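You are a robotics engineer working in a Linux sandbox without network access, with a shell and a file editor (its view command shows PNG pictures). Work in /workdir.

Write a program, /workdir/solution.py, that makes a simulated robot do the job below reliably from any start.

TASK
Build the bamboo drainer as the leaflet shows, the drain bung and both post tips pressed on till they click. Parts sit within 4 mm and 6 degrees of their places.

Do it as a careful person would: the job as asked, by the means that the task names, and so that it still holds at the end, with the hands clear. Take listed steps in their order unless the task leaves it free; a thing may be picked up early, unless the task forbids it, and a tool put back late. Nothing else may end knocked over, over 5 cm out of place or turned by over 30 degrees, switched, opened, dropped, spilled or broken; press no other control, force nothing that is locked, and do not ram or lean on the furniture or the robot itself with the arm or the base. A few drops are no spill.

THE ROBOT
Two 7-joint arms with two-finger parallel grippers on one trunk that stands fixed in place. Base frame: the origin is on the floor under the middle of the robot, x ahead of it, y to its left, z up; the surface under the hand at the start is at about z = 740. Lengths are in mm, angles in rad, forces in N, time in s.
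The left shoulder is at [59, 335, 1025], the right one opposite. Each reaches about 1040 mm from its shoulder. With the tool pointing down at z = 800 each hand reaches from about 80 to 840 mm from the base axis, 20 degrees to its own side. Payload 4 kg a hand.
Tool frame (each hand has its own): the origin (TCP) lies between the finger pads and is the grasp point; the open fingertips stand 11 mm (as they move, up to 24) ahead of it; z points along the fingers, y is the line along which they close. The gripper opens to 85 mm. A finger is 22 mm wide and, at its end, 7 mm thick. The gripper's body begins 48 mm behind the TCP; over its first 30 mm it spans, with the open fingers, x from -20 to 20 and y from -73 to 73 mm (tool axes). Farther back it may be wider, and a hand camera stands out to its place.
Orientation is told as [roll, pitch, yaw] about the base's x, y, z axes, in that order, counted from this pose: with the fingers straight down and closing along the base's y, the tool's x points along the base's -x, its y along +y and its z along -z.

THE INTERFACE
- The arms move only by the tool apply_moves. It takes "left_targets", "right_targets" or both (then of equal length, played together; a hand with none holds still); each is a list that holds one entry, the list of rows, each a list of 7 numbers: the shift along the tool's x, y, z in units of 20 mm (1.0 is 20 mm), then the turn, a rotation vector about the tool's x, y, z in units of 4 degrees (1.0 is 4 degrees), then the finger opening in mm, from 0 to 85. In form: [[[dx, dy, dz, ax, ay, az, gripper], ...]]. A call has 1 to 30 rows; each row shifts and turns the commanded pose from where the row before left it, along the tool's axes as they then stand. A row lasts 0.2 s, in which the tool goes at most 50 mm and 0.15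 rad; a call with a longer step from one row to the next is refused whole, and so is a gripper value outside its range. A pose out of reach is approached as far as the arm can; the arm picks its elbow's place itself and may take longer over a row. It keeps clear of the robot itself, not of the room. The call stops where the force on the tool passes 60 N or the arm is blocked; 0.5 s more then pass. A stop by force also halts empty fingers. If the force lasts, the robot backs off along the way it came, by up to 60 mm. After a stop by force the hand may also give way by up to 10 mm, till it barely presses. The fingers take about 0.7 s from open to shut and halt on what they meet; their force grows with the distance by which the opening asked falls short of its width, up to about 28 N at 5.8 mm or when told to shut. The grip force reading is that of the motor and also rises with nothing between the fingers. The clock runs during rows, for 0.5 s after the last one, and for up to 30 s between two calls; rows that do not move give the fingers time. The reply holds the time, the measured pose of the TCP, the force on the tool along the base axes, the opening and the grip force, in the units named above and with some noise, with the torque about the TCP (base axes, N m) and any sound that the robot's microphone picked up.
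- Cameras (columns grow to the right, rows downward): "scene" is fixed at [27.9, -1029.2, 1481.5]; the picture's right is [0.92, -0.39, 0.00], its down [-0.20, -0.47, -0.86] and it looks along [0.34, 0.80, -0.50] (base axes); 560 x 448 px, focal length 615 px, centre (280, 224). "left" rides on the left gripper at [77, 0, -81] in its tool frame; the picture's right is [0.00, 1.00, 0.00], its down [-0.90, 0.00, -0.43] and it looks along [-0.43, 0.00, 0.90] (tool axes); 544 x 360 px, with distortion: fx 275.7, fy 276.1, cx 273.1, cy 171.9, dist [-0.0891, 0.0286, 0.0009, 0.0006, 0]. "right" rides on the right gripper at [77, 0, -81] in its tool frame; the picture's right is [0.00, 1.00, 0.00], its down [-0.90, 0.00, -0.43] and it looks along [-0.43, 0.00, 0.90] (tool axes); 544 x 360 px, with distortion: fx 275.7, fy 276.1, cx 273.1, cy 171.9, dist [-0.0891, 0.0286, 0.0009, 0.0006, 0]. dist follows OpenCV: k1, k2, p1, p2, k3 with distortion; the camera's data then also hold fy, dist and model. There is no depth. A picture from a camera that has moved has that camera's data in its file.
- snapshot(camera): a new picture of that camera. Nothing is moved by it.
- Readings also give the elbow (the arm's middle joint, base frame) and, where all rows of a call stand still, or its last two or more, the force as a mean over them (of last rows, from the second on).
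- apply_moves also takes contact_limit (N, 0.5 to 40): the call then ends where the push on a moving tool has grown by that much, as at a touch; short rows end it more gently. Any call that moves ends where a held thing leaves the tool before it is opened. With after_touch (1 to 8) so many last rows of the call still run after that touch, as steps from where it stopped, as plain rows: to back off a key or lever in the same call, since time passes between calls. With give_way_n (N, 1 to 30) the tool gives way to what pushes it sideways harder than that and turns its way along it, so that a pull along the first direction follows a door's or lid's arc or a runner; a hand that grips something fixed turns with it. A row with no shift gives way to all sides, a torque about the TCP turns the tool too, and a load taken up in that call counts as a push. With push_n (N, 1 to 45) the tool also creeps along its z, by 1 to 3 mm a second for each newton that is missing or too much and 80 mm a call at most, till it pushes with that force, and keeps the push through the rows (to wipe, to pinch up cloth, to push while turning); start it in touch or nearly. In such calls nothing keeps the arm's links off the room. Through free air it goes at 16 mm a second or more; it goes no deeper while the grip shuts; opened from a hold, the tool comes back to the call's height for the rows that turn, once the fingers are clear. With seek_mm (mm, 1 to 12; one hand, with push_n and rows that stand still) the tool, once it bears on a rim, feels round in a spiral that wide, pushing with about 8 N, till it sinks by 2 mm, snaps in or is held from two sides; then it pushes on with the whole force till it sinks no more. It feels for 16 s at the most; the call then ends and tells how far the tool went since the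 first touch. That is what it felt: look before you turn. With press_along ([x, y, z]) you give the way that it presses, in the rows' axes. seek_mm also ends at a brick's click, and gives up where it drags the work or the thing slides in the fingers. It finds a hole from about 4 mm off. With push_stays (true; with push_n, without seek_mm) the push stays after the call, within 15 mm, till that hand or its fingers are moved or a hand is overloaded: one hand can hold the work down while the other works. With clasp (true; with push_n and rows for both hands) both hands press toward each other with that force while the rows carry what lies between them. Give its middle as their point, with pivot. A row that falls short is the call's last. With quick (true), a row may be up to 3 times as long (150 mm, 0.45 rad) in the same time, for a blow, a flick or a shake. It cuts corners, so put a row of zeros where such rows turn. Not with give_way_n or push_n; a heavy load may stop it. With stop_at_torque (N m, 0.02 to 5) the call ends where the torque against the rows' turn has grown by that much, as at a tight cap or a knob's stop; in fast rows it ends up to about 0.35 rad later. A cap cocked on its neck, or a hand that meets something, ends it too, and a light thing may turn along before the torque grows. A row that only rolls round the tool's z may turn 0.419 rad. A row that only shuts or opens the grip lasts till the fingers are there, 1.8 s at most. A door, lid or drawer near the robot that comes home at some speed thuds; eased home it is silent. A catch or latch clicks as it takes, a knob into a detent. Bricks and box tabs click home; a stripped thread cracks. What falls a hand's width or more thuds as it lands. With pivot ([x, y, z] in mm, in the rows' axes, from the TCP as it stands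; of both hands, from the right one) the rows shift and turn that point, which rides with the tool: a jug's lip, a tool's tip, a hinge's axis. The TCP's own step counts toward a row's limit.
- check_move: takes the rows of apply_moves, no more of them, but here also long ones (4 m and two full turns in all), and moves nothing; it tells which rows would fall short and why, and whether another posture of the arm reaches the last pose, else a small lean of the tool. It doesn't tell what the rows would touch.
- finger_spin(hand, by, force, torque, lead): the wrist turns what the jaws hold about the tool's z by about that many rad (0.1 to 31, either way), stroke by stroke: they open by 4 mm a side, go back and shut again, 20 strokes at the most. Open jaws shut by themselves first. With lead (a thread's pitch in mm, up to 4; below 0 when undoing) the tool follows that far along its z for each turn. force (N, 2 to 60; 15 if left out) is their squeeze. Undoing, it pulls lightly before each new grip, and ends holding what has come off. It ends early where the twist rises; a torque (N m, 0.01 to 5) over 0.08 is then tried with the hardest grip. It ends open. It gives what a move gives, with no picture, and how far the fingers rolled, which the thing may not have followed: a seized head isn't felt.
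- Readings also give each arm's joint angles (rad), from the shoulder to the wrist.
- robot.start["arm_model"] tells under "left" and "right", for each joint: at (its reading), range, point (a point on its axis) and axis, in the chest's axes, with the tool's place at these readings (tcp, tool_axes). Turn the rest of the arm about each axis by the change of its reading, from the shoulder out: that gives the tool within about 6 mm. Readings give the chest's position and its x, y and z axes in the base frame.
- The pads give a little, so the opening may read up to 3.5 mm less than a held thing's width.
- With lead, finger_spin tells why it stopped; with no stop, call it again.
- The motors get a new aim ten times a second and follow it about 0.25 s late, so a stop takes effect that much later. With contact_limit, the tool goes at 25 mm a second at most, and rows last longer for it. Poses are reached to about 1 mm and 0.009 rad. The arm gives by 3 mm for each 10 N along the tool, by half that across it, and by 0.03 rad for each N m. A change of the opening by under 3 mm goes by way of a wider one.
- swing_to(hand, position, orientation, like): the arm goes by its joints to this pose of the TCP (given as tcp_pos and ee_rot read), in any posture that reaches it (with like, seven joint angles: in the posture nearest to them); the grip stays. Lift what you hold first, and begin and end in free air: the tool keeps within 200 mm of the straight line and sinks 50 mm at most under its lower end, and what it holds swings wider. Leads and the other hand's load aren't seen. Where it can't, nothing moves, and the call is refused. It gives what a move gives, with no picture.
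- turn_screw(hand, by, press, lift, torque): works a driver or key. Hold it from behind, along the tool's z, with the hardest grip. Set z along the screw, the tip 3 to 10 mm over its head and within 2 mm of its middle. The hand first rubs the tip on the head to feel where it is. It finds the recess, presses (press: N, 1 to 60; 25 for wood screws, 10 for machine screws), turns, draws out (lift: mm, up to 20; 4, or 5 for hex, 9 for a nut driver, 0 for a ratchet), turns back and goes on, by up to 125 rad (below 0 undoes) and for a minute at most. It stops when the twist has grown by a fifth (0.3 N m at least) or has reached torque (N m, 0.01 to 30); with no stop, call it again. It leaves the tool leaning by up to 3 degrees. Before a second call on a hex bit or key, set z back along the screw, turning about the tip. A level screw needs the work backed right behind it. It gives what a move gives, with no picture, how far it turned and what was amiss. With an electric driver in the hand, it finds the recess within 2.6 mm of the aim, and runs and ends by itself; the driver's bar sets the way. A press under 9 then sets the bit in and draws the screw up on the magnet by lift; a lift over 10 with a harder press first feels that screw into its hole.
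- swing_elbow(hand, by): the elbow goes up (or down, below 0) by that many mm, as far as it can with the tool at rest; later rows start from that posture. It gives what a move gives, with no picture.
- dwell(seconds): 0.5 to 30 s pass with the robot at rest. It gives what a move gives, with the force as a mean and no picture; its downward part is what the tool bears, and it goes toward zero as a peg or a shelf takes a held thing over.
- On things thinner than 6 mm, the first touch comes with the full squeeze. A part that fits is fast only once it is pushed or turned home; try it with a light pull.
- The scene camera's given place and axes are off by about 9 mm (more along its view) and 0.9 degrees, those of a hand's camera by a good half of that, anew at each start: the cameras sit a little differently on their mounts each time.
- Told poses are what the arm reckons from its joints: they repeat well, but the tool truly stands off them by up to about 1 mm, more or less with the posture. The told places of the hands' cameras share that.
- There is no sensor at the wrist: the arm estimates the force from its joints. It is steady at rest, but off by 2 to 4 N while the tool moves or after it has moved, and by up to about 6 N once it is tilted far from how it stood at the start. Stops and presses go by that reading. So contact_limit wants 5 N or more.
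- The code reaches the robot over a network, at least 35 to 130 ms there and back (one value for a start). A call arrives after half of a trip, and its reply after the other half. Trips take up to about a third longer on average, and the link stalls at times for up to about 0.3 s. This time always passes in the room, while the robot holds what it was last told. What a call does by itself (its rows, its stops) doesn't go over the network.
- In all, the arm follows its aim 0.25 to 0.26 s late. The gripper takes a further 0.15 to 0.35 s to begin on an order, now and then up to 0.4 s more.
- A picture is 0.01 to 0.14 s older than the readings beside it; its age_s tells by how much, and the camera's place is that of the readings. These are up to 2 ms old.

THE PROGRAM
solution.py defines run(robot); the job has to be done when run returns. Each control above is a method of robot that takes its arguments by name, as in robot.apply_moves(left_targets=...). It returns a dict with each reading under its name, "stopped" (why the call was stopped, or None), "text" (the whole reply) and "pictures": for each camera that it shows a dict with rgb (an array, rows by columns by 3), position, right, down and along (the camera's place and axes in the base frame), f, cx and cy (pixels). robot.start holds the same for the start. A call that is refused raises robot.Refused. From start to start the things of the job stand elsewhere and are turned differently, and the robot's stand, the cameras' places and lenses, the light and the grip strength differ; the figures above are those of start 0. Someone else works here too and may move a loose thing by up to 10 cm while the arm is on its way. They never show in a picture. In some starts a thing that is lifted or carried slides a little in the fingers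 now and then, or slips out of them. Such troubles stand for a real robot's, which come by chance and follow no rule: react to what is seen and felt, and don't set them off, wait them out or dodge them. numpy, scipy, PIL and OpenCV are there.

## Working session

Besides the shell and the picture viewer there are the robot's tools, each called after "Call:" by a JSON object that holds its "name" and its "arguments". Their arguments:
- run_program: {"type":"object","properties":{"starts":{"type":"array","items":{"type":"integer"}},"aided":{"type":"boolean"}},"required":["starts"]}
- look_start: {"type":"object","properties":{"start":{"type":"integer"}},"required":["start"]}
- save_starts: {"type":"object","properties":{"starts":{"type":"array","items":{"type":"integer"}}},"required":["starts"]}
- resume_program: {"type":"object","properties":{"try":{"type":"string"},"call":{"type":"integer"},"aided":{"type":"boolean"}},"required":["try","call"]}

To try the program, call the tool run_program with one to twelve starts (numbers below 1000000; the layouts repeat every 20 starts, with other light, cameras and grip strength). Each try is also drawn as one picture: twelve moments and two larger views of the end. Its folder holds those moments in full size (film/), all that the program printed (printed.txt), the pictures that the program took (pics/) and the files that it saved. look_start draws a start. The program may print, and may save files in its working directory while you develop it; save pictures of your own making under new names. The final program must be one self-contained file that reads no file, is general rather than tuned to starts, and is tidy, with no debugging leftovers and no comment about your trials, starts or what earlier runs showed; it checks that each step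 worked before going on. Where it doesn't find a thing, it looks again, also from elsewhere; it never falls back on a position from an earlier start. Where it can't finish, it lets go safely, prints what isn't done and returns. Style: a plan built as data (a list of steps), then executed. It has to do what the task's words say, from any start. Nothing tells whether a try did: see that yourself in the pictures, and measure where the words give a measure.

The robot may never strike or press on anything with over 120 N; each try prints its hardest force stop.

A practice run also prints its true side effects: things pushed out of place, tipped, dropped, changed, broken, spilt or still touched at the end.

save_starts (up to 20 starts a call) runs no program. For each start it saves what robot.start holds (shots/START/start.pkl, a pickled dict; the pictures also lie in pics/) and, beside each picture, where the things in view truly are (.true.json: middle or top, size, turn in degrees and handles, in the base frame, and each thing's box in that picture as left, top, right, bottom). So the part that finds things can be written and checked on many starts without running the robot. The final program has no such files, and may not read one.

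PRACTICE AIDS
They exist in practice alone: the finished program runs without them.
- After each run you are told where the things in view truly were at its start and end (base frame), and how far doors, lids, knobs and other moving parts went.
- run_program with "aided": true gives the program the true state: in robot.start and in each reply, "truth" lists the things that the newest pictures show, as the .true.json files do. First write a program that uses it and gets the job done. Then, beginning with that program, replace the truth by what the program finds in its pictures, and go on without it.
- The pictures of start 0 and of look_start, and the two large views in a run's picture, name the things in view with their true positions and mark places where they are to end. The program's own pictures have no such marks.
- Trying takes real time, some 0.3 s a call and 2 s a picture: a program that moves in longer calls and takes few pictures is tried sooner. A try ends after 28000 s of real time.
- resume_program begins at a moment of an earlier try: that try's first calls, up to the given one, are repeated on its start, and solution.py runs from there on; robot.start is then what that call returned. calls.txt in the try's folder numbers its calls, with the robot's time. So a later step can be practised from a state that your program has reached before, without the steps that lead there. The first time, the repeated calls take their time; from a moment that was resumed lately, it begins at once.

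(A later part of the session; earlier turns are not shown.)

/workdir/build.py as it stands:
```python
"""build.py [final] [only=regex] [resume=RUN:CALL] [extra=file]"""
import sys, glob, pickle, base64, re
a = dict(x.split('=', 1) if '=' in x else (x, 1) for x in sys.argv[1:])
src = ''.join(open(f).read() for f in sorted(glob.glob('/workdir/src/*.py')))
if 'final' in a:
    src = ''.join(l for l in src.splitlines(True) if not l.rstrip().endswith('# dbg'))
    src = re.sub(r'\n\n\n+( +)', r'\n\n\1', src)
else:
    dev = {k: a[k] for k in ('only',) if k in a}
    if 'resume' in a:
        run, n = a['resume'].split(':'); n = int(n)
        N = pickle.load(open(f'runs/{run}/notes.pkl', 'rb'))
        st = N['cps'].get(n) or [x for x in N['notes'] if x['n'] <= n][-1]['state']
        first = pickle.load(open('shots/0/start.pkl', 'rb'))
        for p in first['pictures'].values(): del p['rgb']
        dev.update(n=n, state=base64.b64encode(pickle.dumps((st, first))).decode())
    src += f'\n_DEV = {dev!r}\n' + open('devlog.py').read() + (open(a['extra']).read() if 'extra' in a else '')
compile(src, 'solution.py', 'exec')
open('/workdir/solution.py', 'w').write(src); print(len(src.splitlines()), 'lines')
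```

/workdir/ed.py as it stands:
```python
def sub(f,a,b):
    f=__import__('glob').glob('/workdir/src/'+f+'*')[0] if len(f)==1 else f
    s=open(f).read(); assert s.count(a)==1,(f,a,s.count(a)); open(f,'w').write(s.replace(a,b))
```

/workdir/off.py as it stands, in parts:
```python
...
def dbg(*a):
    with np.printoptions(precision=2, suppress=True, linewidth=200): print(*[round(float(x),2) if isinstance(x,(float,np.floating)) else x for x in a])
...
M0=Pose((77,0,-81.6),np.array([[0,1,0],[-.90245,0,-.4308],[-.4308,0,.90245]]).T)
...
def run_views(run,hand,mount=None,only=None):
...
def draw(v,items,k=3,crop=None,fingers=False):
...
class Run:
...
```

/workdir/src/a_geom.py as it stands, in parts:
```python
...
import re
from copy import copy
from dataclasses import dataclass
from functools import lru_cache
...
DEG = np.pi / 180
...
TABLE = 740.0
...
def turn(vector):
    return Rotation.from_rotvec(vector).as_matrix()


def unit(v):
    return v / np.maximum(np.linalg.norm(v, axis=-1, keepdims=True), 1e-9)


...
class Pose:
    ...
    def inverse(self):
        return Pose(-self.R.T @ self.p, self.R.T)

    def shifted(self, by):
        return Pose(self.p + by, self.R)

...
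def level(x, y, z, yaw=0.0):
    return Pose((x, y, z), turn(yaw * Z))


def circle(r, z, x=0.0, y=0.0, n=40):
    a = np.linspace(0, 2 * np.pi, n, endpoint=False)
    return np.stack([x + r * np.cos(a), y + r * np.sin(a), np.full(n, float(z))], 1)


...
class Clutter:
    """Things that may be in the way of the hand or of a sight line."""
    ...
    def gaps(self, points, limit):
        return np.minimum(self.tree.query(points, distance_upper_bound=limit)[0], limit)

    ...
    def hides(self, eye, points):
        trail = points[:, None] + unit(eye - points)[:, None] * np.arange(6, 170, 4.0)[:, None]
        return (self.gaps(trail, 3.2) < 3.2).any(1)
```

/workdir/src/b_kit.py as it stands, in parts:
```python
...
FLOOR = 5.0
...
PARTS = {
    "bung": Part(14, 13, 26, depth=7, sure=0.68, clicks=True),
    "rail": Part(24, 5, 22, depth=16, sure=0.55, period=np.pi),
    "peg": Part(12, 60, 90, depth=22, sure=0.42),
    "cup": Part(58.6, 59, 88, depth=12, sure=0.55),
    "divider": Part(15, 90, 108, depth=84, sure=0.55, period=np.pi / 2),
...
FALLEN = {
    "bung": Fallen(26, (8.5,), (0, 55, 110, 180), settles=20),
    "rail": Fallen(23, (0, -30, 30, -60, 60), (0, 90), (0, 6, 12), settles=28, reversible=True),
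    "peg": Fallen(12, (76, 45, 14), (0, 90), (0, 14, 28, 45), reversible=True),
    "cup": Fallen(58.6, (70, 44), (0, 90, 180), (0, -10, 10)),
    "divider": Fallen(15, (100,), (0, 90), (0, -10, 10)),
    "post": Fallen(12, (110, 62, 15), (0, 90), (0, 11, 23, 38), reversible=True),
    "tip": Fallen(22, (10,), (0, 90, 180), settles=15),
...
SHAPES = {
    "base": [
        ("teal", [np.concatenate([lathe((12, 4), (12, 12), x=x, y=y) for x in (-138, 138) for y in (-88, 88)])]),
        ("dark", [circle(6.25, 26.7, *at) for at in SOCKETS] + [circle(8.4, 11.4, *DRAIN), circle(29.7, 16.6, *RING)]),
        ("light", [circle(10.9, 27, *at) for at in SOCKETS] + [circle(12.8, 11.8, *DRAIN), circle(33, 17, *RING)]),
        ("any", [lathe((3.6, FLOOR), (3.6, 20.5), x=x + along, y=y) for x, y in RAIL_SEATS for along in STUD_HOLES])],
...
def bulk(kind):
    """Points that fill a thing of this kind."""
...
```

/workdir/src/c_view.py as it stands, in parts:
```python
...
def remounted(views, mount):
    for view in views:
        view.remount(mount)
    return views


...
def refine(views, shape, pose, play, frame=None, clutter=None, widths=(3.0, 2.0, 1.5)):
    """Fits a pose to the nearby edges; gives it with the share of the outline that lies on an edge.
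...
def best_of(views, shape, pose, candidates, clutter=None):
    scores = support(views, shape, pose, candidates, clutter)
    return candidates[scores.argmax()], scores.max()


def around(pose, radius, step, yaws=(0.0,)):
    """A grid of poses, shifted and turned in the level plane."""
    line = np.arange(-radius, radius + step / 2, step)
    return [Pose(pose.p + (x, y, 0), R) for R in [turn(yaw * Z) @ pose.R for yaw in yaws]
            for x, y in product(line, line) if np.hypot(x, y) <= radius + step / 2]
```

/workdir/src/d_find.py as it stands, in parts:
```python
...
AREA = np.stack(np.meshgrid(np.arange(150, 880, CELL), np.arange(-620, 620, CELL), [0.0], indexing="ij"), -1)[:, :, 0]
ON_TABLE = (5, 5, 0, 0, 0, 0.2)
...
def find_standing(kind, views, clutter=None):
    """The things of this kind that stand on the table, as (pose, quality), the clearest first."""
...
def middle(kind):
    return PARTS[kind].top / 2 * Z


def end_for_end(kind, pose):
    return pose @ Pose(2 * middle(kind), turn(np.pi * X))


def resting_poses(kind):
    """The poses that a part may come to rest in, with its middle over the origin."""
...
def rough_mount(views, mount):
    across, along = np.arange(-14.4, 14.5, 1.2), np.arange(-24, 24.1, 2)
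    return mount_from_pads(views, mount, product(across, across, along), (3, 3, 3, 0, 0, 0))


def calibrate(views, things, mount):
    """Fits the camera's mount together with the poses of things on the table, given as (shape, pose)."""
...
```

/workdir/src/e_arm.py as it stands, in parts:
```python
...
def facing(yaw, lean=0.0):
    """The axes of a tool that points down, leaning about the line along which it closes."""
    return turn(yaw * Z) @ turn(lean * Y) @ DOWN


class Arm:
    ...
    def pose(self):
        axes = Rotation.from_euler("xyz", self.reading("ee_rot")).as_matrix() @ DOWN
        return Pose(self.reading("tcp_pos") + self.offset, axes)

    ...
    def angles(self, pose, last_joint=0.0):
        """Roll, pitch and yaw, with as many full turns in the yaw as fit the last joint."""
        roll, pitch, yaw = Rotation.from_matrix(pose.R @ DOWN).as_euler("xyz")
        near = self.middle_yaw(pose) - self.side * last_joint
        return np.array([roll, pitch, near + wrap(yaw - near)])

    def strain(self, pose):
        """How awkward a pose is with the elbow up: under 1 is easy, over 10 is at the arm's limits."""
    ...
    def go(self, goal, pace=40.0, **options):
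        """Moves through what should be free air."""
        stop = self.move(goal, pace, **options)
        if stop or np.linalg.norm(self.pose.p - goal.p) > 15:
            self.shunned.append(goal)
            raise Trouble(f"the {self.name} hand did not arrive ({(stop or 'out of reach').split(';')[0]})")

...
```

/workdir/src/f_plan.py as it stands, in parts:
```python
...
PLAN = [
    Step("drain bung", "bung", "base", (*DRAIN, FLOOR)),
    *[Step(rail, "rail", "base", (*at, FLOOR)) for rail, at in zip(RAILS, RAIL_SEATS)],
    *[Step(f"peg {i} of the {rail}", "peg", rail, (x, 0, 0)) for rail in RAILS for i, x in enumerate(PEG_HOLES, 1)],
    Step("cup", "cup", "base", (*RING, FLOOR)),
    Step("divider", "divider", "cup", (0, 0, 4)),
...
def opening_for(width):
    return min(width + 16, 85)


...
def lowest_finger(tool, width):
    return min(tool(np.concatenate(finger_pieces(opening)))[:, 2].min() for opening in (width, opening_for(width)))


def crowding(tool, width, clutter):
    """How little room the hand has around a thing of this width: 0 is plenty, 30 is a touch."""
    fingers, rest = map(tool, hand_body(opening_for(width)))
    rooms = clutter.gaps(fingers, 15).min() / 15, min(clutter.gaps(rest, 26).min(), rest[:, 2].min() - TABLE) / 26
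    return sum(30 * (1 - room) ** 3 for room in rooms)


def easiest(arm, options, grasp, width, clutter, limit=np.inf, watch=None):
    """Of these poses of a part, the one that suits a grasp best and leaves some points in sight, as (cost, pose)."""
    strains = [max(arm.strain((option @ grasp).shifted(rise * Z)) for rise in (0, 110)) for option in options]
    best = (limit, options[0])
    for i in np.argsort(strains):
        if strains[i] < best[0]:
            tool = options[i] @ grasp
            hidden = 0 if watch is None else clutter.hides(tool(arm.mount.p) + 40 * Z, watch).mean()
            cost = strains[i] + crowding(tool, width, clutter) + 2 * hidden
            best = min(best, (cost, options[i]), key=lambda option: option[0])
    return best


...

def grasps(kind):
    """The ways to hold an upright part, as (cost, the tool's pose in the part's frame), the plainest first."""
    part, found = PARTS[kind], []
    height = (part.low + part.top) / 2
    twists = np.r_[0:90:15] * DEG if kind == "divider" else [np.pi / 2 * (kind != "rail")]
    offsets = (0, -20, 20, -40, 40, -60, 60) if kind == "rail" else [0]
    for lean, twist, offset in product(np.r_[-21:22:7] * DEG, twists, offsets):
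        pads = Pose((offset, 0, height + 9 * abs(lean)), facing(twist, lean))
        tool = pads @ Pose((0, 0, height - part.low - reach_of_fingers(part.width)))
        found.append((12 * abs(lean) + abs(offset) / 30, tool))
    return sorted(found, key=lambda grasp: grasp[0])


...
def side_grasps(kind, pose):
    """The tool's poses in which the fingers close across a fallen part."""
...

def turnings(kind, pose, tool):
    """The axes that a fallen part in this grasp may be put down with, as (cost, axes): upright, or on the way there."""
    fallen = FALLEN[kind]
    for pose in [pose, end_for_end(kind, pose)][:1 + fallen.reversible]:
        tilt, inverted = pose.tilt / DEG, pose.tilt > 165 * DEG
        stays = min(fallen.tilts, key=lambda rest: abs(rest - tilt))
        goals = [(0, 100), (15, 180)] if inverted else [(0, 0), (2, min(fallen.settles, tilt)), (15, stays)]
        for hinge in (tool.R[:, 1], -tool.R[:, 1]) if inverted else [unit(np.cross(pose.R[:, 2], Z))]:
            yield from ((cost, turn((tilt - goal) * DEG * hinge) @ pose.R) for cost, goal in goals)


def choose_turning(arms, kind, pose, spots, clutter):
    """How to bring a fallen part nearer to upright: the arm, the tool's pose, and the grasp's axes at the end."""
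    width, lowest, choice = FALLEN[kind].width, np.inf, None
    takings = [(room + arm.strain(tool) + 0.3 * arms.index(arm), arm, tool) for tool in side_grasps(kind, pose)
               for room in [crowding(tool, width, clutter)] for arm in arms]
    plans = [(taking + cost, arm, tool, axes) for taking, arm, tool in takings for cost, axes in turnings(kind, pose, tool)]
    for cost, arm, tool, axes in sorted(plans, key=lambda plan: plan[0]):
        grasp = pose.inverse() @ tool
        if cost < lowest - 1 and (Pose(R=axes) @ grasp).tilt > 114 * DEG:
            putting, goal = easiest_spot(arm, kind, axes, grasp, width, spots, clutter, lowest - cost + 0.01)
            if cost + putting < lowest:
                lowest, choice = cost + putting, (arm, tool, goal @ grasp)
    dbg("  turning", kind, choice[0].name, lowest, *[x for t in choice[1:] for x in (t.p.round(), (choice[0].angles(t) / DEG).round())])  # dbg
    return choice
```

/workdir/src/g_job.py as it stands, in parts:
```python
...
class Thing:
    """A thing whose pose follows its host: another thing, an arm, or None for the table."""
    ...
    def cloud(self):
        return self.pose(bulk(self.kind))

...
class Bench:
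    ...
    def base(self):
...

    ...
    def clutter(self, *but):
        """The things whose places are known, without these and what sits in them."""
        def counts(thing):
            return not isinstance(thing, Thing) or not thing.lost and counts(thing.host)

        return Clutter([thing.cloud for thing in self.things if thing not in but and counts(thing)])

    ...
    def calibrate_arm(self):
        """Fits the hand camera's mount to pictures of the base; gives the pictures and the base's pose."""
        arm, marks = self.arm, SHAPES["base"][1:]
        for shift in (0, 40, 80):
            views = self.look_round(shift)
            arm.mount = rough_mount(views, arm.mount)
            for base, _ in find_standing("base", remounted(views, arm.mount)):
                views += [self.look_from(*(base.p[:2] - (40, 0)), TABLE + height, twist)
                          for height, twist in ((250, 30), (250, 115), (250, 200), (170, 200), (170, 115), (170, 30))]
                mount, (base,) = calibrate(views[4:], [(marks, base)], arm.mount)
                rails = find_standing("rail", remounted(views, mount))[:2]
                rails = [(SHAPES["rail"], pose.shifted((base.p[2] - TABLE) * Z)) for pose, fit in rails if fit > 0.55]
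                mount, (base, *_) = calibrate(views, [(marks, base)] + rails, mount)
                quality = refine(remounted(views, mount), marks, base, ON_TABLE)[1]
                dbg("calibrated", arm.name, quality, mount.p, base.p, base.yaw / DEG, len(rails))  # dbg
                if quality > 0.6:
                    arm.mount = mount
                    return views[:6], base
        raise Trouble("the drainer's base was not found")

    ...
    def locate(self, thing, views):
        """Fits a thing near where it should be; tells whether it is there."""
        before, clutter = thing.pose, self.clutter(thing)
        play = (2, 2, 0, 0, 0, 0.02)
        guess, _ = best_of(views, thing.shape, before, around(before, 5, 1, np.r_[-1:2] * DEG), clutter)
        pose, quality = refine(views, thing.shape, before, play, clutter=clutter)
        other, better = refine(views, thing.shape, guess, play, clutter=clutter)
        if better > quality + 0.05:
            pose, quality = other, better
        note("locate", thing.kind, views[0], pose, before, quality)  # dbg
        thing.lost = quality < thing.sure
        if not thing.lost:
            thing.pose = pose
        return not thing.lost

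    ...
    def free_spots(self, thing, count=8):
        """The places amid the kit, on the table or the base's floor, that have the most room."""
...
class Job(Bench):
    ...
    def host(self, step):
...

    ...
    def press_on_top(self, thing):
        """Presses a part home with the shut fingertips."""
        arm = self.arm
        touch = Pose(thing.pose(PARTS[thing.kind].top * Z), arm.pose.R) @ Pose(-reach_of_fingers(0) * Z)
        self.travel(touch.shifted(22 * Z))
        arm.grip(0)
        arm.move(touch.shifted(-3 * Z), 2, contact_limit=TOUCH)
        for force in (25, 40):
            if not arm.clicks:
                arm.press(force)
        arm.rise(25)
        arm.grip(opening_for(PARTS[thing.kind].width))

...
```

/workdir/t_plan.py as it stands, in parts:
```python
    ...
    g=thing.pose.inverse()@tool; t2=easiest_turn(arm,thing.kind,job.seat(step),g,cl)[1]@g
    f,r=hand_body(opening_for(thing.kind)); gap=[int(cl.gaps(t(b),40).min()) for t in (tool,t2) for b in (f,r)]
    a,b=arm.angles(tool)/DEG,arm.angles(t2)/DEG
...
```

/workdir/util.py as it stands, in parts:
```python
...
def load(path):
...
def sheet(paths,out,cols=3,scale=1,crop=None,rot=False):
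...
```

```bash
cd /workdir
cat > q.py <<'E'
from ed import sub
sub('a','from copy import copy\n','from contextlib import suppress\nfrom copy import copy\n')
sub('g','''        before, clutter = thing.pose, self.clutter(thing)
        play = (2, 2, 0, 0, 0, 0.02)
''','''        thing.lost = False
        before, clutter, play = thing.pose, self.clutter(thing), (2, 2, 0, 0, 0, 0.02)
''')
sub('g','''"""The things whose places are known, without these and what sits in them."""''','''"""The things whose places are known, but for these."""''')
sub('t_plan.py','opening_for(thing.kind)','opening_for(PARTS[thing.kind].width)')
E
python q.py && python t_plan.py | cut -c1-420 && cat > t_turn.py <<'E'
from off import *
import sys
class Rb: start=pickle.load(open('shots/0/start.pkl','rb'))
F=pickle.load(open('tmp/found.pkl','rb')); rng=np.random.default_rng(int(sys.argv[1]))
for s in map(int,sys.argv[2:]):
  job=Job(Rb); print('start',s)
  job.things=[Thing(k,Pose(p,R)) for k,p,R in F[s][0]]
  kit = np.concatenate([thing.cloud[:, :2] for thing in job.things if thing.kind != "leaflet"])
  sides, places = ConvexHull(kit).equations, AREA[::4, ::4].reshape(-1, 3) + TABLE * Z
  job.ground = places[(places[:, :2] @ sides[:, :2].T + sides[:, 2]).max(1) < -35]
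  for i,step in enumerate(PLAN):
    thing=next(t for t in job.things if t.kind == step.kind and t not in job.built.values());cl=job.clutter(thing)
    if i in (0,1,3,11,13,14,15,18):
      R=[p for p in resting_poses(step.kind) if round(p.tilt/DEG) in FALLEN[step.kind].tilts[1:] and abs(p.R[2,0])<(.01 if step.kind=='rail' else 2)]
      for rep in range(1+(i in (0,18))):
        while 1:
            g=job.ground[rng.integers(len(job.ground))]; g=g+5*Z*(np.abs(job.base.pose.inverse()(g)[:2])<(150,100)).all(); p=R[-1 if rep else rng.integers(len(R))].shifted(g)
            if cl.gaps(p(bulk(step.kind)),4).min()==4: break
        t0=time.time(); print(round(p.tilt/DEG),end=' '); a,t,go=choose_turning(job.arms,step.kind,p,job.free_spots(thing),cl); print('      ->',round((go@t.inverse()@p).tilt/DEG),'%.1fs'%(time.time()-t0))
    thing.host=job.host(step);thing.local=Pose(step.seat);job.built[step.name]=thing
E
python t_turn.py 0 4 15 | sed 's/  */ /g' | paste - -
```

```text
1 2 s bun:r-18>-30 rai:r-83>-90 rai:r-88>-90 peg:l23>15/L-7 peg:l-7>60 peg:l38>60 peg:l23>60 peg:l38>60 peg:l23>15 peg:l38>60 peg:l23>60 peg:l53>60 peg:l38>60 cup:r-51>-45 div:r-50>-45[40, 40, 6, 40] pos:l38>-15/L-7 pos:l53>15 tip:r0>-45/L7 tip:r-60>-30
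4 2 s bun:r-27>-16 rai:l91>89 rai:l182>89/o60 peg:l-1>29 peg:l-1>59 peg:l44>59 peg:l29>59 peg:l44>59 peg:l29>29 peg:l44>59 peg:l29>59 peg:l59>59 peg:l59>59 cup:r-49>-31 div:r1>-1[40, 40, 7, 40] pos:l59>14 pos:l59>14 tip:r-45>-31 tip:r-15>-31
5 2 s bun:r-45>-30 rai:r-78>-90 rai:r-90>-90[2, 40, 14, 40] peg:l27>15/L-7 peg:l-3>60 peg:l42>60 peg:l27>60 peg:l42>60 peg:l27>15 peg:l42>60 peg:l27>60 peg:l57>60 peg:l57>60 cup:r-15>-45/L-14 div:r-35>-0[40, 40, 7, 40] pos:l42>-0/L-7 pos:l57>15 tip:r-47>-45 tip:r-34>-30
11 2 s bun:r-41>-15 rai:r-97>-90 rai:r-91>-90 peg:l29>30/L-7 peg:l164>60/L7 peg:l44>60 peg:l29>60 peg:l44>60 peg:l29>15 peg:l44>60 peg:l29>60 peg:l59>60/L14 peg:l29>60/L7 cup:l20>30 div:l-17>-0[40, 40, 7, 40] pos:l59>15 pos:l59>15 tip:l31>15 tip:l-3>15
12 2 s bun:r-35>-13 rai:r-83>-88 rai:r-90>-88 peg:r-1>-28 peg:l-1>62 peg:l44>62 peg:l29>62 peg:l44>62 peg:l29>17 peg:l44>62 peg:l29>62 peg:r59>-58 peg:r59>-58/L-7 cup:r-50>-28 div:r-59>-43[40, 40, 6, 40] pos:l59>17 pos:l44>2 tip:r-46>-28 tip:r-29>-28
15 2 s bun:r-5>-17 rai:l89>88/o40[6, 40, 14, 40] rai:l88>88 peg:l5>28 peg:l170>58/L7 peg:l50>58 peg:l35>58 peg:l50>58 peg:l35>28 peg:l50>58 peg:l50>58/L7 peg:l5>58/L7 peg:l50>58/L14 cup:l24>28 div:l24>-2[40, 40, 7, 40] pos:l65>13 pos:l65>13 tip:r-45>-17 tip:r-26>-17
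16 1 s bun:r-26>-16 rai:l89>89[5, 18, 14, 40] rai:l75>89 peg:l13>29 peg:l13>59 peg:l58>59 peg:l43>59 peg:l58>59 peg:l43>29 peg:l58>59 peg:l43>59 peg:l73>59 peg:l58>59 cup:r-39>-31 div:r4>-1[40, 40, 7, 40] pos:l73>14 pos:l73>14 tip:l25>14 tip:r-43>-16
17 1 s bun:r-56>-17 rai:r-87>-92 rai:r-93>-92 peg:l-2>28 peg:l-2>58 peg:l43>58 peg:l28>58 peg:l43>58 peg:l28>13 peg:l43>58 peg:l28>58 peg:l58>58 peg:l43>58 cup:r-40>-32 div:r-37>-47[40, 40, 6, 40] pos:l58>13 pos:l58>13 tip:r-45>-32 tip:r-31>-32
0 2 s bun:r-65>-28 rai:r-105>-88 rai:r-86>-88 peg:r38>-28/L-14 peg:l173>122/L7 peg:l53>62 peg:l38>62 peg:l53>62 peg:l38>17 peg:l53>62 peg:l38>62 peg:l68>62 peg:l38>62 cup:r-50>-43 div:r1>-88[40, 40, 7, 40] pos:l53>-28/L-14 pos:l53>-43/L-7 tip:r-30>-43 tip:r-58>-43
start 4	110 turning bung left 19.15 [608. 24. 774.] [ 0. -23. 22.] [536. 144. 774.] [ 0. -22. 22.]
 -> 110 0.2s	180 turning bung left 3.16 [471. 28. 778.] [ 0. -30. 180.] [534. 35. 769.] [ 0. 50. 90.]
 -> 100 1.5s	90 turning rail left 6.63 [395. 118. 770.] [ 0. 15. 60.] [400. 117. 777.] [ 63. 7. -17.]
 -> 28 1.5s	90 turning peg left 3.17 [396. 256. 765.] [ 0. 45. 245.] [ 443. -154. 799.] [ 0. -45. 5.]
 -> 0 0.6s	90 turning peg left 12.7 [ 442. -148. 767.] [ 0. -30. 202.] [394. 311. 764.] [ -0. 60. 112.]
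 -> 0 2.3s	90 turning cup left 2.23 [387. 181. 775.] [ 0. -38. 46.] [391. 213. 788.] [ 0. 52. 76.]
 -> 0 0.3s	90 turning divider right 17.9 [415. 100. 776.] [ -0. -22. 18.] [ 599. -202. 776.] [ 0. -22. -42.]
 -> 90 0.1s	90 turning post left 3.73 [ 692. -142. 767.] [ 0. -30. -3.] [379. 169. 765.] [-0. 60. 87.]
 -> 0 0.6s	90 turning tip left 54.51 [548. -4. 770.] [ 0. -45. 39.] [383. 161. 764.] [-0. 45. 69.]
 -> 0 0.2s	180 turning tip right 6.12 [413. 124. 764.] [ 0. 45. -180.] [367. 148. 767.] [ -0. -35. -0.]
 -> 100 0.5s	start 15
110 turning bung right 18.11 [298. 236. 769.] [ 0. -22. 45.] [439. 55. 774.] [ 0. -22. -15.]	 -> 110 0.2s
180 turning bung right 1.82 [486. 49. 778.] [ 0. -30. -90.] [ 459. -180. 764.] [ 0. 50. -60.]	 -> 100 0.5s
90 turning rail right 7.17 [ 371. -231. 769.] [ -0. 22. -86.] [ 435. -231. 777.] [ -64. 10. -136.]	 -> 28 1.0s
90 turning peg right 11.68 [459. 57. 772.] [ 0. -30. -65.] [ 459. -183. 764.] [ -0. 60. -65.]	 -> 0 2.0s
90 turning peg left 1.53 [289. 136. 765.] [-0. 45. 59.] [263. -44. 799.] [ -0. -45. -1.]	 -> 0 0.4s
90 turning cup right 15.32 [ 320. -103. 776.] [ 0. 15. 27.] [284. 136. 776.] [-0. 15. -3.]	 -> 90 0.2s
90 turning divider left 26.1 [ 414. -120. 773.] [ 0. 38. 33.] [ 567. -165. 852.] [ 0. -52. 3.]	 -> 0 0.1s
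90 turning post right 3.9 [ 353. -180. 767.] [ 0. -30. -132.] [ 468. -184. 765.] [ 0. 60. -72.]	 -> 0 1.3s
90 turning tip right 41.27 [481. 171. 774.] [ 0. 15. -167.] [ 513. -168. 768.] [ 0. 15. -47.]	 -> 90 0.9s
180 turning tip left 1.52 [ 453. -140. 766.] [ 0. -30. 0.] [ 367. -157. 763.] [ 0. 50. 30.]	 -> 100 1.6s
```

```bash
cd /workdir && cat > q.py <<'E'
from ed import sub
s=open('src/f_plan.py').read()
a=s.index('def easiest(');b=s.index('def grasps(')
s=s[:a]+'''def easiest(arm, options, grips, width, clutter, limit, watch=None):
    """Of these poses of a part, the one that suits some grips best and leaves some points in sight, as (cost, pose)."""
    strains = [max(arm.strain((option @ grip).shifted(rise * Z)) for grip in grips for rise in (0, 110))
               for option in options]
    best = (limit, options[0])
    for i in np.argsort(strains):
        if strains[i] < best[0]:
            tools = [options[i] @ grip for grip in grips]
            hidden = 0 if watch is None else clutter.hides(tools[0](arm.mount.p) + 40 * Z, watch).mean()
            cost = strains[i] + max(crowding(tool, width, clutter) for tool in tools) + 2 * hidden
            best = min(best, (cost, options[i]), key=lambda option: option[0])
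    return best


def easiest_turn(arm, kind, pose, grasp, clutter, limit=np.inf):
    """Of the poses in which a part looks the same, the one that suits this grasp best, as (cost, pose)."""
    part = PARTS[kind]
    options = [pose @ level(0, 0, 0, yaw) for yaw in np.arange(0, 6.28, part.period or 15 * DEG)]
    return easiest(arm, options, [grasp], part.width, clutter, limit, pose(circle(8, part.depth + 8, n=6)))


def easiest_spot(arm, kind, axes, grasp, width, spots, clutter, limit=np.inf):
    """Where to put a part down that has these axes, but for its yaw, as (cost, pose).

    One that is put down lying needs room for the hand to take it again, leaning over its top."""
    pose, grips = Pose(R=axes), [grasp]
    bottom = min(pose(bulk(kind))[:, 2].min(), lowest_finger(pose @ grasp, width) - 1.5)
    pose = pose.shifted(-np.r_[pose(middle(kind))[:2], bottom])
    if crowding((pose @ grasp).shifted((TABLE + FLOOR) * Z), width, Clutter([])) > limit:
        return limit, pose
    if pose.tilt > 45 * DEG and kind != "rail":
        leaning = Pose(pose(PARTS[kind].top * Z), facing(np.arctan2(axes[1, 2], axes[0, 2]), 50 * DEG))
        grips.append(pose.inverse() @ leaning @ Pose(-20 * Z))
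    options = [level(*spot, yaw) @ pose for spot in spots for yaw in np.r_[0:360:30] * DEG]
    roomy = [option for option in options if clutter.gaps(option(bulk(kind)[::23]), 8).min() == 8]
    return easiest(arm, roomy or options, grips, width, clutter, limit)


'''+s[b:]
a=s.index('def turnings(')
s=s[:a]+'''def turnings(kind, pose, tool):
    """The axes that a fallen part in this grasp may be put down with, as (cost, axes): upright, or on the way there."""
    fallen, tilt = FALLEN[kind], pose.tilt / DEG
    if tilt > 165:
        hinge, goals = tool.R[:, 1], [(0, 100), (0, 260), (15, 180)]
    else:
        stays = min(fallen.tilts, key=lambda rest: abs(rest - tilt))
        hinge, goals = unit(np.cross(pose.R[:, 2], Z)), [(0, 0), (2, min(fallen.settles, tilt)), (15, stays)]
    return [(cost, turn((tilt - goal) * DEG * hinge) @ pose.R) for cost, goal in goals]


def choose_turning(arms, kind, lying, spots, clutter):
    """How to bring a fallen part nearer to upright: the arm, and the tool's poses for taking and putting it down."""
    width, plans = FALLEN[kind].width, []
    for pose in [lying, end_for_end(kind, lying)][:1 + FALLEN[kind].reversible]:
        for tool in side_grasps(kind, pose):
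            room = crowding(tool, width, clutter)
            plans += [(room + arm.strain(tool) + cost, arm, pose, tool, axes)
                      for arm in arms for cost, axes in turnings(kind, pose, tool)]
    lowest, choice = np.inf, None
    for cost, arm, pose, tool, axes in sorted(plans, key=lambda plan: plan[0]):
        grasp = pose.inverse() @ tool
        if cost < lowest - 1 and (Pose(R=axes) @ grasp).tilt > 114 * DEG:
            putting, goal = easiest_spot(arm, kind, axes, grasp, width, spots, clutter, lowest - cost + 0.01)
            if cost + putting < lowest:
                lowest, choice = cost + putting, (arm, tool, goal @ grasp)
    dbg("  turning", kind, choice[0].name, lowest, *[x for t in choice[1:] for x in (t.p.round(), (choice[0].angles(t) / DEG).round())])  # dbg
    return choice
'''
open('src/f_plan.py','w').write(s)
sub('b','(76, 45, 14)','(76, 60, 45)');sub('b','(110, 62, 15)','(110, 86, 62)');sub('b','(0, -30, 30, -60, 60), (0, 90)','(0, 30, -30, 60, -60), (0, 90)')
E
python q.py; python t_turn.py 0 4 | sed 's/  */ /g' | paste -s | sed 's/s\t/\n/g' | grep -v -e '-> 0 '; cat > q.py <<'E'
from off import *
for run in ('012_start1','012_start3'):
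  r=Run(run); print(open(r.dir+'/log.txt').read().count('calibrated'),[l[:110] for l in open(r.dir+'/log.txt') if 'calibrated' in l])
  for h in ('left','right'):
    t0=time.time(); views=run_views(run,h)[1:11]; m=rough_mount(views[:4],M0); marks=SHAPES['base'][1:]
    base=find_standing('base',remounted(views[:4],m))[0][0]
    mount,(base,)=calibrate(views[4:],[(marks,base)],m)
    rails = find_standing("rail", remounted(views, mount))[:2]; print([round(q,2) for _,q in rails],base.p,end=' ')
    rails = [(SHAPES["rail"], pose.shifted((base.p[2] - TABLE) * Z)) for pose, fit in rails if fit > 0.55]
    mount, (base, *_) = calibrate(views, [(marks, base)] + rails, mount)
    print(h,refine(remounted(views, mount), marks, base, ON_TABLE)[1],mount.p,base.p,time.time()-t0)
E
python q.py
```

```text
start 4	110 turning bung left 21.66 [608. 24. 774.] [ 0. 23. 202.] [533. 5. 774.] [ 0. 22. 263.]	 -> 110 0.7
180 turning bung left 5.8 [471. 28. 778.] [ 0. -30. 180.] [470. 79. 769.] [ 0. 50. 210.]	 -> 100 2.2
90 turning rail left 6.33 [395. 118. 770.] [ 0. 15. 60.] [400. 117. 777.] [ 63. 7. -17.]	 -> 28 3.6
90 turning peg left 3.69 [ 453. -144. 767.] [ -0. -30. 22.] [381. 169. 795.] [ 0. 60. 82.]	 -> 180 0.9
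90 turning divider right 19.01 [415. 100. 776.] [ -0. -22. 18.] [ 522. -213. 776.] [ 0. -22. -72.]	 -> 90 0.2
180 turning tip right 7.22 [413. 124. 764.] [ 0. 45. -180.] [ 432. -166. 767.] [ -0. -35. -60.]	 -> 100 0.6s
3 ['[21 30s] calibrated left 0.54 [ 73.45  -3.69 -78.23] [532.23 -50.58 738.51] -90.22\n', '[41 62s] calibrated left 0.93 [ 78.43  -1.19 -78.5 ] [527.26 -47.84 739.06] -90.09\n', '[62 94s] calibrated right 0.94 [ 71.91  -2.46 -78.95] [527.03 -47.82 739.5 ] -90.05\n']
[0.76, 0.69] [527.56 -51.2  738.41] left 0.7807409167289734 [ 78.13   7.36 -78.14] [527.54 -51.09 738.61] 9.404540300369263
[0.87, 0.86] [527.   -48.19 740.04] right 0.9385554790496826 [ 71.92  -2.46 -78.95] [527.03 -47.82 739.5 ] 10.016380071640015
2 ['[21 28s] calibrated left 0.94 [ 82.47  -0.38 -92.39] [494.85  -0.44 738.86] -85.39\n', '[42 60s] calibrated right 0.93 [ 71.98  -1.   -86.26] [495.94   0.34 740.05] -85.2\n']
[0.9, 0.85] [494.9   -0.06 738.47] left 0.9352430105209351 [ 82.48  -0.39 -92.55] [494.85  -0.44 739.03] 8.98373293876648
[0.74, 0.73] [495.73   2.3  739.28] right 0.9321622848510742 [ 71.97  -1.01 -86.27] [495.94   0.34 740.07] 11.83183741569519
```

```bash
cd /workdir && cat > q.py <<'E'
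from off import *
run='012_start1';h='left'
views=run_views(run,h)[1:11]; m=rough_mount(views[:4],M0); marks=SHAPES['base'][1:]; print(m.p)
base=find_standing('base',remounted(views[:4],m))[0][0]; print(base.p,base.yaw/DEG)
for v in remounted(views,m): 
    p,q=best_of([v],marks,base,around(base,20,2)); print(v.tool.p,round(v.tool.yaw/DEG),p.p-base.p,round(q,2))
mount,(base,)=calibrate(views[4:],[(marks,base)],m); print(mount.p,Rotation.from_matrix(M0.R.T@mount.R).as_rotvec()/DEG)
sheet([draw(v,[(marks,base)],1,None,True) for v in remounted(views[4:],mount)],'tmp/a.png',3)
E
python q.py
```

```text
[ 78.87  -0.96 -77.96]
[535.14 -50.89 740.  ] -90.51553832664104
[ 329.7  319.9 1080.2] -163 [0. 0. 0.] 0.82
[ 560.2  319.8 1079.1] -161 [0. 4. 0.] 0.87
[ 559.3   71.1 1080.5] -180 [0. 0. 0.] 0.89
[ 330.9   69.9 1080.3] 180 [ 0. -2.  0.] 0.74
[494.8 -50.3 991.7] 180 [-2.  2.  0.] 0.82
[495.8 -51.8 988.4] -106 [-4.  8.  0.] 0.95
[495.7 -50.7 989.6] -21 [-12.   8.   0.] 0.91
[496.9 -50.8 910.5] -21 [-10.   6.   0.] 0.91
[495.1 -49.9 909.8] -107 [-6.  8.  0.] 0.93
[496.  -50.7 910.1] 180 [-2.  2.  0.] 0.83
[ 78.42   7.61 -78.12] [ 1.03 -2.37  5.83]
```

View /workdir/tmp/a.png

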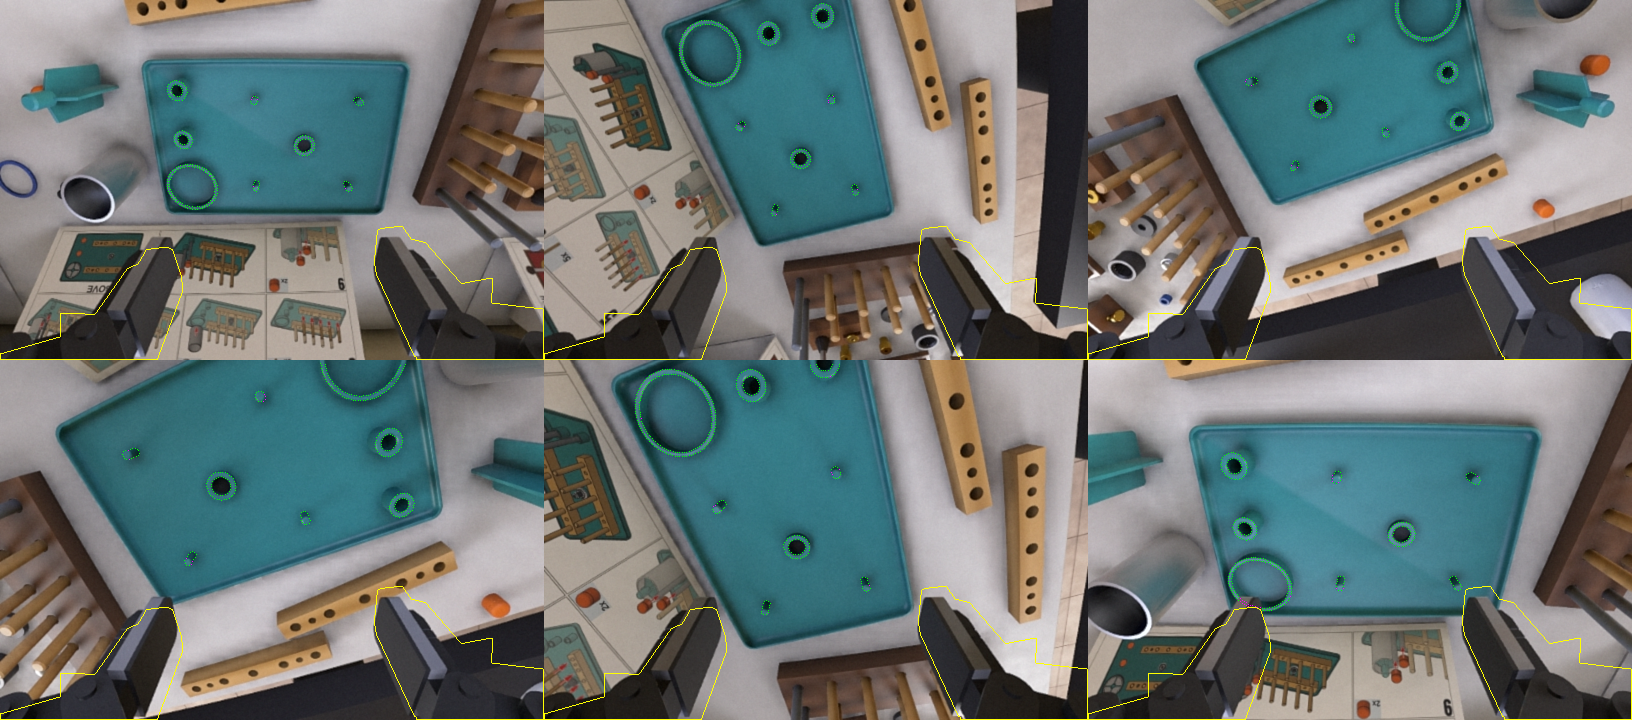

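```bash
cd /workdir && sed -i 's/calibrate(views\[4:\], /calibrate(views, /' src/g_job.py && cat > q.py <<'E'
from off import *
for run,hs in (('012_start1',['left']),('012_start4',['left','right']),('012_start6',['left','right'])):
  r=Run(run); print([l[8:90] for l in open(r.dir+'/log.txt') if 'calibrated' in l])
  for h in hs:
    t0=time.time(); views=run_views(run,h)[1:11]; m=rough_mount(views[:4],M0); marks=SHAPES['base'][1:]
    base=find_standing('base',remounted(views[:4],m))[0][0]
    mount,(base,)=calibrate(views,[(marks,base)],m)
    rails = find_standing("rail", remounted(views, mount))[:2]; print([round(q,2) for _,q in rails],mount.p,end=' ')
    rails = [(SHAPES["rail"], pose.shifted((base.p[2] - TABLE) * Z)) for pose, fit in rails if fit > 0.55]
    mount, (base, *_) = calibrate(views, [(marks, base)] + rails, mount)
    print(h,round(refine(remounted(views, mount), marks, base, ON_TABLE)[1],2),mount.p,base.p,round(time.time()-t0))
E
python q.py; python build.py; python -m pyflakes solution.py 2>&1 | head
```

```text
[' calibrated left 0.54 [ 73.45  -3.69 -78.23] [532.23 -50.58 738.51] -90.22\n', ' calibrated left 0.93 [ 78.43  -1.19 -78.5 ] [527.26 -47.84 739.06] -90.09\n', ' calibrated right 0.94 [ 71.91  -2.46 -78.95] [527.03 -47.82 739.5 ] -90.05\n']
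[0.97, 0.92] [ 78.72  -1.73 -79.16] left 0.95 [ 78.62  -1.52 -78.87] [527.39 -47.55 739.31] 10
[' calibrated left 0.92 [ 78.11  -1.13 -81.1 ] [541.15  55.96 739.91] -90.83\n', ' calibrated right 0.92 [ 87.59   0.55 -90.26] [540.47  56.23 739.69] -90.65\n']
[0.99, 0.74] [ 78.19  -1.29 -81.4 ] left 0.93 [ 77.92  -1.37 -80.98] [541.13  55.99 739.69] 11
[0.99, 0.78] [ 88.01   0.4  -90.06] right 0.92 [ 87.59   0.55 -90.16] [540.47  56.23 739.6 ] 10
[' calibrated left 0.94 [ 75.61   3.18 -79.41] [477.48   1.06 739.55] -87.98\n', ' calibrated right 0.94 [ 74.93  -3.69 -83.14] [477.62   1.02 739.58] -87.85\n']
[0.99, 0.94] [ 75.59   3.12 -79.04] left 0.94 [ 75.6    3.18 -79.43] [477.48   1.06 739.58] 12
[0.99, 0.99] [ 75.15  -3.9  -83.39] right 0.94 [ 74.93  -3.68 -83.2 ] [477.62   1.02 739.64] 10
1635 lines
python3.13: No module named pyflakes
```

```bash
cd /workdir && sed -i 's/if quality > 0.6:/if quality > 0.7:/' src/g_job.py && python build.py
```

```text
1635 lines
```

Call:
{"name": "run_program", "arguments": {"starts": [4,1], "aided": true}}

```text
start 4: the program ran to its end; ended at 2160 s after 855 calls; force stops 0; side effects: none; picture: runs/013_start4/film.png
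truly, at the start (base frame, mm): drainer base middle [541.0, 56.0, 753.0], turned -91.0 degrees; bamboo rail middle [355.0, 36.0, 751.0], turned -89.0 degrees; bamboo rail middle [473.0, 348.0, 751.0], turned 2.0 degrees; bamboo peg middle [465.0, 293.0, 790.0], turned -91.0 degrees; bamboo peg middle [507.0, 293.0, 790.0], turned -91.0 degrees; bamboo peg middle [549.0, 292.0, 790.0], turned -91.0 degrees; bamboo peg middle [591.0, 291.0, 790.0], turned -91.0 degrees; bamboo peg middle [633.0, 290.0, 790.0], turned -91.0 degrees; bamboo peg middle [464.0, 249.0, 790.0], turned -91.0 degrees; bamboo peg middle [506.0, 249.0, 790.0], turned -91.0 degrees; bamboo peg middle [548.0, 248.0, 790.0], turned -91.0 degrees; bamboo peg middle [590.0, 247.0, 790.0], turned -91.0 degrees; bamboo peg middle [632.0, 246.0, 790.0], turned -91.0 degrees; glass post middle [675.0, 289.0, 807.0], turned -91.0 degrees; glass post middle [674.0, 245.0, 807.0], turned -91.0 degrees; cutlery cup middle [665.0, -172.0, 784.0], turned -134.0 degrees
truly, at the end (base frame, mm): drainer base middle [541.0, 56.0, 753.0], turned -91.0 degrees; bamboo rail middle [355.0, 36.0, 751.0], turned -89.0 degrees; bamboo rail middle [473.0, 348.0, 751.0], turned 2.0 degrees; bamboo peg middle [465.0, 293.0, 790.0], turned -91.0 degrees; bamboo peg middle [549.0, 292.0, 790.0], turned -91.0 degrees; bamboo peg middle [591.0, 291.0, 790.0], turned -91.0 degrees; bamboo peg middle [633.0, 290.0, 790.0], turned -91.0 degrees; bamboo peg middle [464.0, 249.0, 790.0], turned -91.0 degrees; bamboo peg middle [632.0, 246.0, 790.0], turned -91.0 degrees; glass post middle [675.0, 289.0, 807.0], turned -91.0 degrees; cup divider middle [550.0, -166.0, 794.0], turned -90.0 degrees; post tip middle [429.0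, -217.0, 750.0], turned -159.0 degrees; post tip middle [400.0, -45.0, 750.0], turned -46.0 degrees; drain bung middle [404.0, -157.0, 753.0], turned 145.0 degrees; caramel flan cup middle [375.0, -485.0, 760.0], turned -90.0 degrees; coffee mill case middle [535.0, 615.0, 794.0], turned -90.0 degrees
drain bung: the bung could not be taken
drain bung: the bung was not found again
drain bung: the bung was not found again
drain bung: the bung was not found again
drain bung: the bung was not found again
drain bung: the bung was not found again
Stopped: the drain bung could not be fitted. Not done: drain bung, cup-side rail, other rail, peg 1 of the cup-side rail, peg 2 of the cup-side rail, peg 3 of the cup-side rail, peg 4 of the cup-side rail, peg 5 of the cup-side rail, peg 1 of the other rail, peg 2 of the other rail, peg 3 of the other rail, peg 4 of the other rail, peg 5 of the other rail, cup, divider, post 1, post 2, tip of post 1, tip of post 2.

start 1: the program ran to its end; ended at 1331 s after 632 calls; force stops 0; side effects: none; picture: runs/013_start1/film.png
truly, at the start (base frame, mm): drainer base middle [527.0, -48.0, 753.0], turned -90.0 degrees; bamboo rail middle [307.0, 49.0, 751.0], turned -88.0 degrees; bamboo rail middle [368.0, -103.0, 751.0], turned -83.0 degrees; bamboo peg middle [381.0, 234.0, 790.0], turned -97.0 degrees; bamboo peg middle [422.0, 230.0, 790.0], turned -97.0 degrees; bamboo peg middle [464.0, 225.0, 790.0], turned -97.0 degrees; bamboo peg middle [506.0, 220.0, 790.0], turned -97.0 degrees; bamboo peg middle [548.0, 215.0, 790.0], turned -97.0 degrees; bamboo peg middle [376.0, 191.0, 790.0], turned -97.0 degrees; bamboo peg middle [417.0, 186.0, 790.0], turned -97.0 degrees; bamboo peg middle [459.0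, 181.0, 790.0], turned -97.0 degrees; bamboo peg middle [501.0, 176.0, 790.0], turned -97.0 degrees; bamboo peg middle [543.0, 172.0, 790.0], turned -97.0 degrees; glass post middle [589.0, 210.0, 807.0], turned -97.0 degrees; glass post middle [584.0, 167.0, 807.0], turned -97.0 degrees; cutlery cup middle [560.0, -247.0, 784.0], turned -98.0 degrees
truly, at the end (base frame, mm): drainer base middle [527.0, -48.0, 753.0], turned -90.0 degrees; bamboo rail middle [307.0, 49.0, 751.0], turned -88.0 degrees; bamboo rail middle [368.0, -103.0, 751.0], turned -83.0 degrees; bamboo peg middle [381.0, 234.0, 790.0], turned -97.0 degrees; bamboo peg middle [422.0, 230.0, 790.0], turned -97.0 degrees; bamboo peg middle [464.0, 225.0, 790.0], turned -97.0 degrees; bamboo peg middle [506.0, 220.0, 790.0], turned -97.0 degrees; bamboo peg middle [548.0, 215.0, 790.0], turned -97.0 degrees; bamboo peg middle [376.0, 191.0, 790.0], turned -97.0 degrees; bamboo peg middle [417.0, 186.0, 790.0], turned -97.0 degrees; bamboo peg middle [459.0, 181.0, 790.0], turned -97.0 degrees; bamboo peg middle [501.0, 176.0, 790.0], turned -97.0 degrees; bamboo peg middle [543.0, 172.0, 790.0], turned -97.0 degrees; glass post middle [589.0, 210.0, 807.0], turned -97.0 degrees; glass post middle [584.0, 167.0, 807.0], turned -97.0 degrees; cutlery cup middle [560.0, -247.0, 784.0], turned -98.0 degrees
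drain bung: the bung could not be taken
drain bung: the bung could not be taken
drain bung: the bung could not be taken
drain bung: the bung could not be taken
drain bung: the bung could not be taken
drain bung: the bung could not be taken
Stopped: the drain bung could not be fitted. Not done: drain bung, cup-side rail, other rail, peg 1 of the cup-side rail, peg 2 of the cup-side rail, peg 3 of the cup-side rail, peg 4 of the cup-side rail, peg 5 of the cup-side rail, peg 1 of the other rail, peg 2 of the other rail, peg 3 of the other rail, peg 4 of the other rail, peg 5 of the other rail, cup, divider, post 1, post 2, tip of post 1, tip of post 2.
```

```bash
cd /workdir; W=200 ./lg 013_start4 40 135 'travel\|checkp'; echo; W=200 ./lg 013_start1 40 75 'travel\|checkp' | grep -v "found [rlcd]"
```

```text
43 calibrated right 0.92 [87.65 0.34 -89.94] [540.69 56.18 739.25] -90.78 2
43 found base (([541., 56., 740.]), 0, 0.87)
43 found rack (([570., 270., 740.]), 0, 0.7) (([570., 270., 740.]), 0, 0.65)
43 found leaflet (([750., -40., 740.]), 0, 0.68) (([770., -44., 740.]), 0, 0.34) (([173., 344., 740.]), 0, 0.24)
43 found rail (([355., 36., 740.]), 0, 1.0) (([473., 348., 740.]), 0, 0.95)
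43 found cup (([666., -173., 740.]), 0, 0.85) (([575., 591., 740.]), 0, 0.4) (([746., 546., 740.]), 0, 0.38)
43 found divider (([551., -166., 740.]), 0, 0.87) (([458., 142., 740.]), 0, 0.05) (([459., -25., 740.]), 0, 0.04)
43 found tip (([430., -218., 740.]), 0, 0.99) (([400., -45., 740.]), 0, 0.98)
43 found bung (([469., -167., 740.]), 0, 1.0) (([232., 532., 740.]), 0, 0.48) (([371., 409., 740.]), 0, 0.42)
43 STEP drain bung
43 grasp bung right 0.08 [468.52 -166.87 777.12] [0. 0. -28.23]
46 locate bung q 0.01 d [-0.07 -0.28 0.] [0. 0. -0.] at [468.4 -167.2 740.]
46 SEARCH bung [468.52 -166.87 740.]
53 locate bung q 0.03 d [0.09 -0.17 0.] [0. 0. -0.] at [468.6 -167. 740.]
53 found bung (([405., -157., 742.]), 0, 0.99) (([397., -46., 738.]), 20, 0.69) (([472., -60., 748.]), 21, 0.59)
59 fallen bung q 0.0 d [0. 0. 0.] [0. 0. 0.] at [404.6 -156.7 756.9]
59 tilt 179.6 bed 730.91
65 found bung (([405., -157., 741.]), 0, 0.99) (([536., -177., 770.]), 156, 0.69) (([432., -216., 742.]), 16, 0.67)
71 fallen bung q 0.0 d [-0. -0. -0.] [0. 0. 0.] at [404.7 -157.1 757.2]
71 tilt 179.77 bed 731.19
77 fallen bung q 0.0 d [0. 0. 0.] [0. 0. 0.] at [539.4 -169. 757.1]
77 tilt 160.2 bed 731.0
83 found bung (([420., -162., 762.]), 0, 0.6) (([530., -63., 747.]), 30, 0.55) (([613., -344., 756.]), 134, 0.4)
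89 fallen bung q 0.24 d [0. 0. 0.] [0. 0. 0.] at [414.3 -160.7 787.3]
89 tilt 154.97 bed 761.77
95 found bung (([405., -157., 741.]), 0, 0.99) (([398., -47., 742.]), 27, 0.52) (([546., 93., 762.]), 146, 0.45)
101 fallen bung q 0.0 d [-0. 0. 0.] [0. 0. 0.] at [404.6 -157. 756.8]
101 tilt 179.66 bed 730.78
107 found bung (([530., -53., 769.]), 168, 0.54) (([427., -145., 785.]), 143, 0.53) (([548., 84., 765.]), 154, 0.51)
113 found bung (([539., 95., 738.]), 0, 0.51) (([375., 77., 770.]), 117, 0.41) (([451., 206., 757.]), 104, 0.41)
119 found bung (([545., 84., 748.]), 29, 0.59) (([633., 197., 753.]), 88, 0.29) (([640., 133., 749.]), 65, 0.28)
125 fallen bung q 0.48 d [0. -0. 0.] [0. 0. 0.] at [547.9 83.8 745.8]
125 tilt 46.06 bed 740.23
132 found bung (([464., 479., 768.]), 169, 0.8) (([448., 412., 741.]), 23, 0.7) (([381., 466., 753.]), 118, 0.41)

42 calibrated right 0.93 [71.37 -2.47 -79.12] [527.01 -47.72 739.87] -90.13 2
42 found base (([527., -48., 740.]), 0, 0.81)
42 found tip (([287., -247., 740.]), 0, 1.0) (([463., -323., 740.]), 0, 1.0) (([580., -609., 740.]), 0, 0.3)
42 found bung (([212., 496., 740.]), 0, 0.63) (([164., -437., 740.]), 0, 0.57) (([320., 306., 740.]), 0, 0.48)
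42 STEP drain bung
42 grasp bung left 3.4 [211.87 499.86 778.8] [-0. 14. 92.14]
46 locate bung q 0.26 d [0.62 0.11 0.] [0. 0. 0.04] at [212.6 495.7 740.]
46 SEARCH bung [212.03 495.6 740.]
53 locate bung q 0.22 d [-5.87 1.63 0.] [0. 0. 1.] at [206.2 497.2 740.]
53 found bung (([352., 565., 775.]), 54, 0.51) (([313., 565., 785.]), 99, 0.43) (([315., 384., 754.]), 21, 0.41)
60 found bung (([412., 362., 766.]), 101, 0.53) (([322., 492., 791.]), 122, 0.53) (([430., 374., 749.]), 55, 0.48)
67 found bung (([451., 298., 752.]), 18, 0.49) (([324., 312., 757.]), 62, 0.43) (([392., 312., 736.]), 23, 0.0)
73 found bung (([592., 309., 762.]), 16, 0.85) (([411., 383., 752.]), 65, 0.43) (([534., 316., 764.]), 23, 0.4)
```

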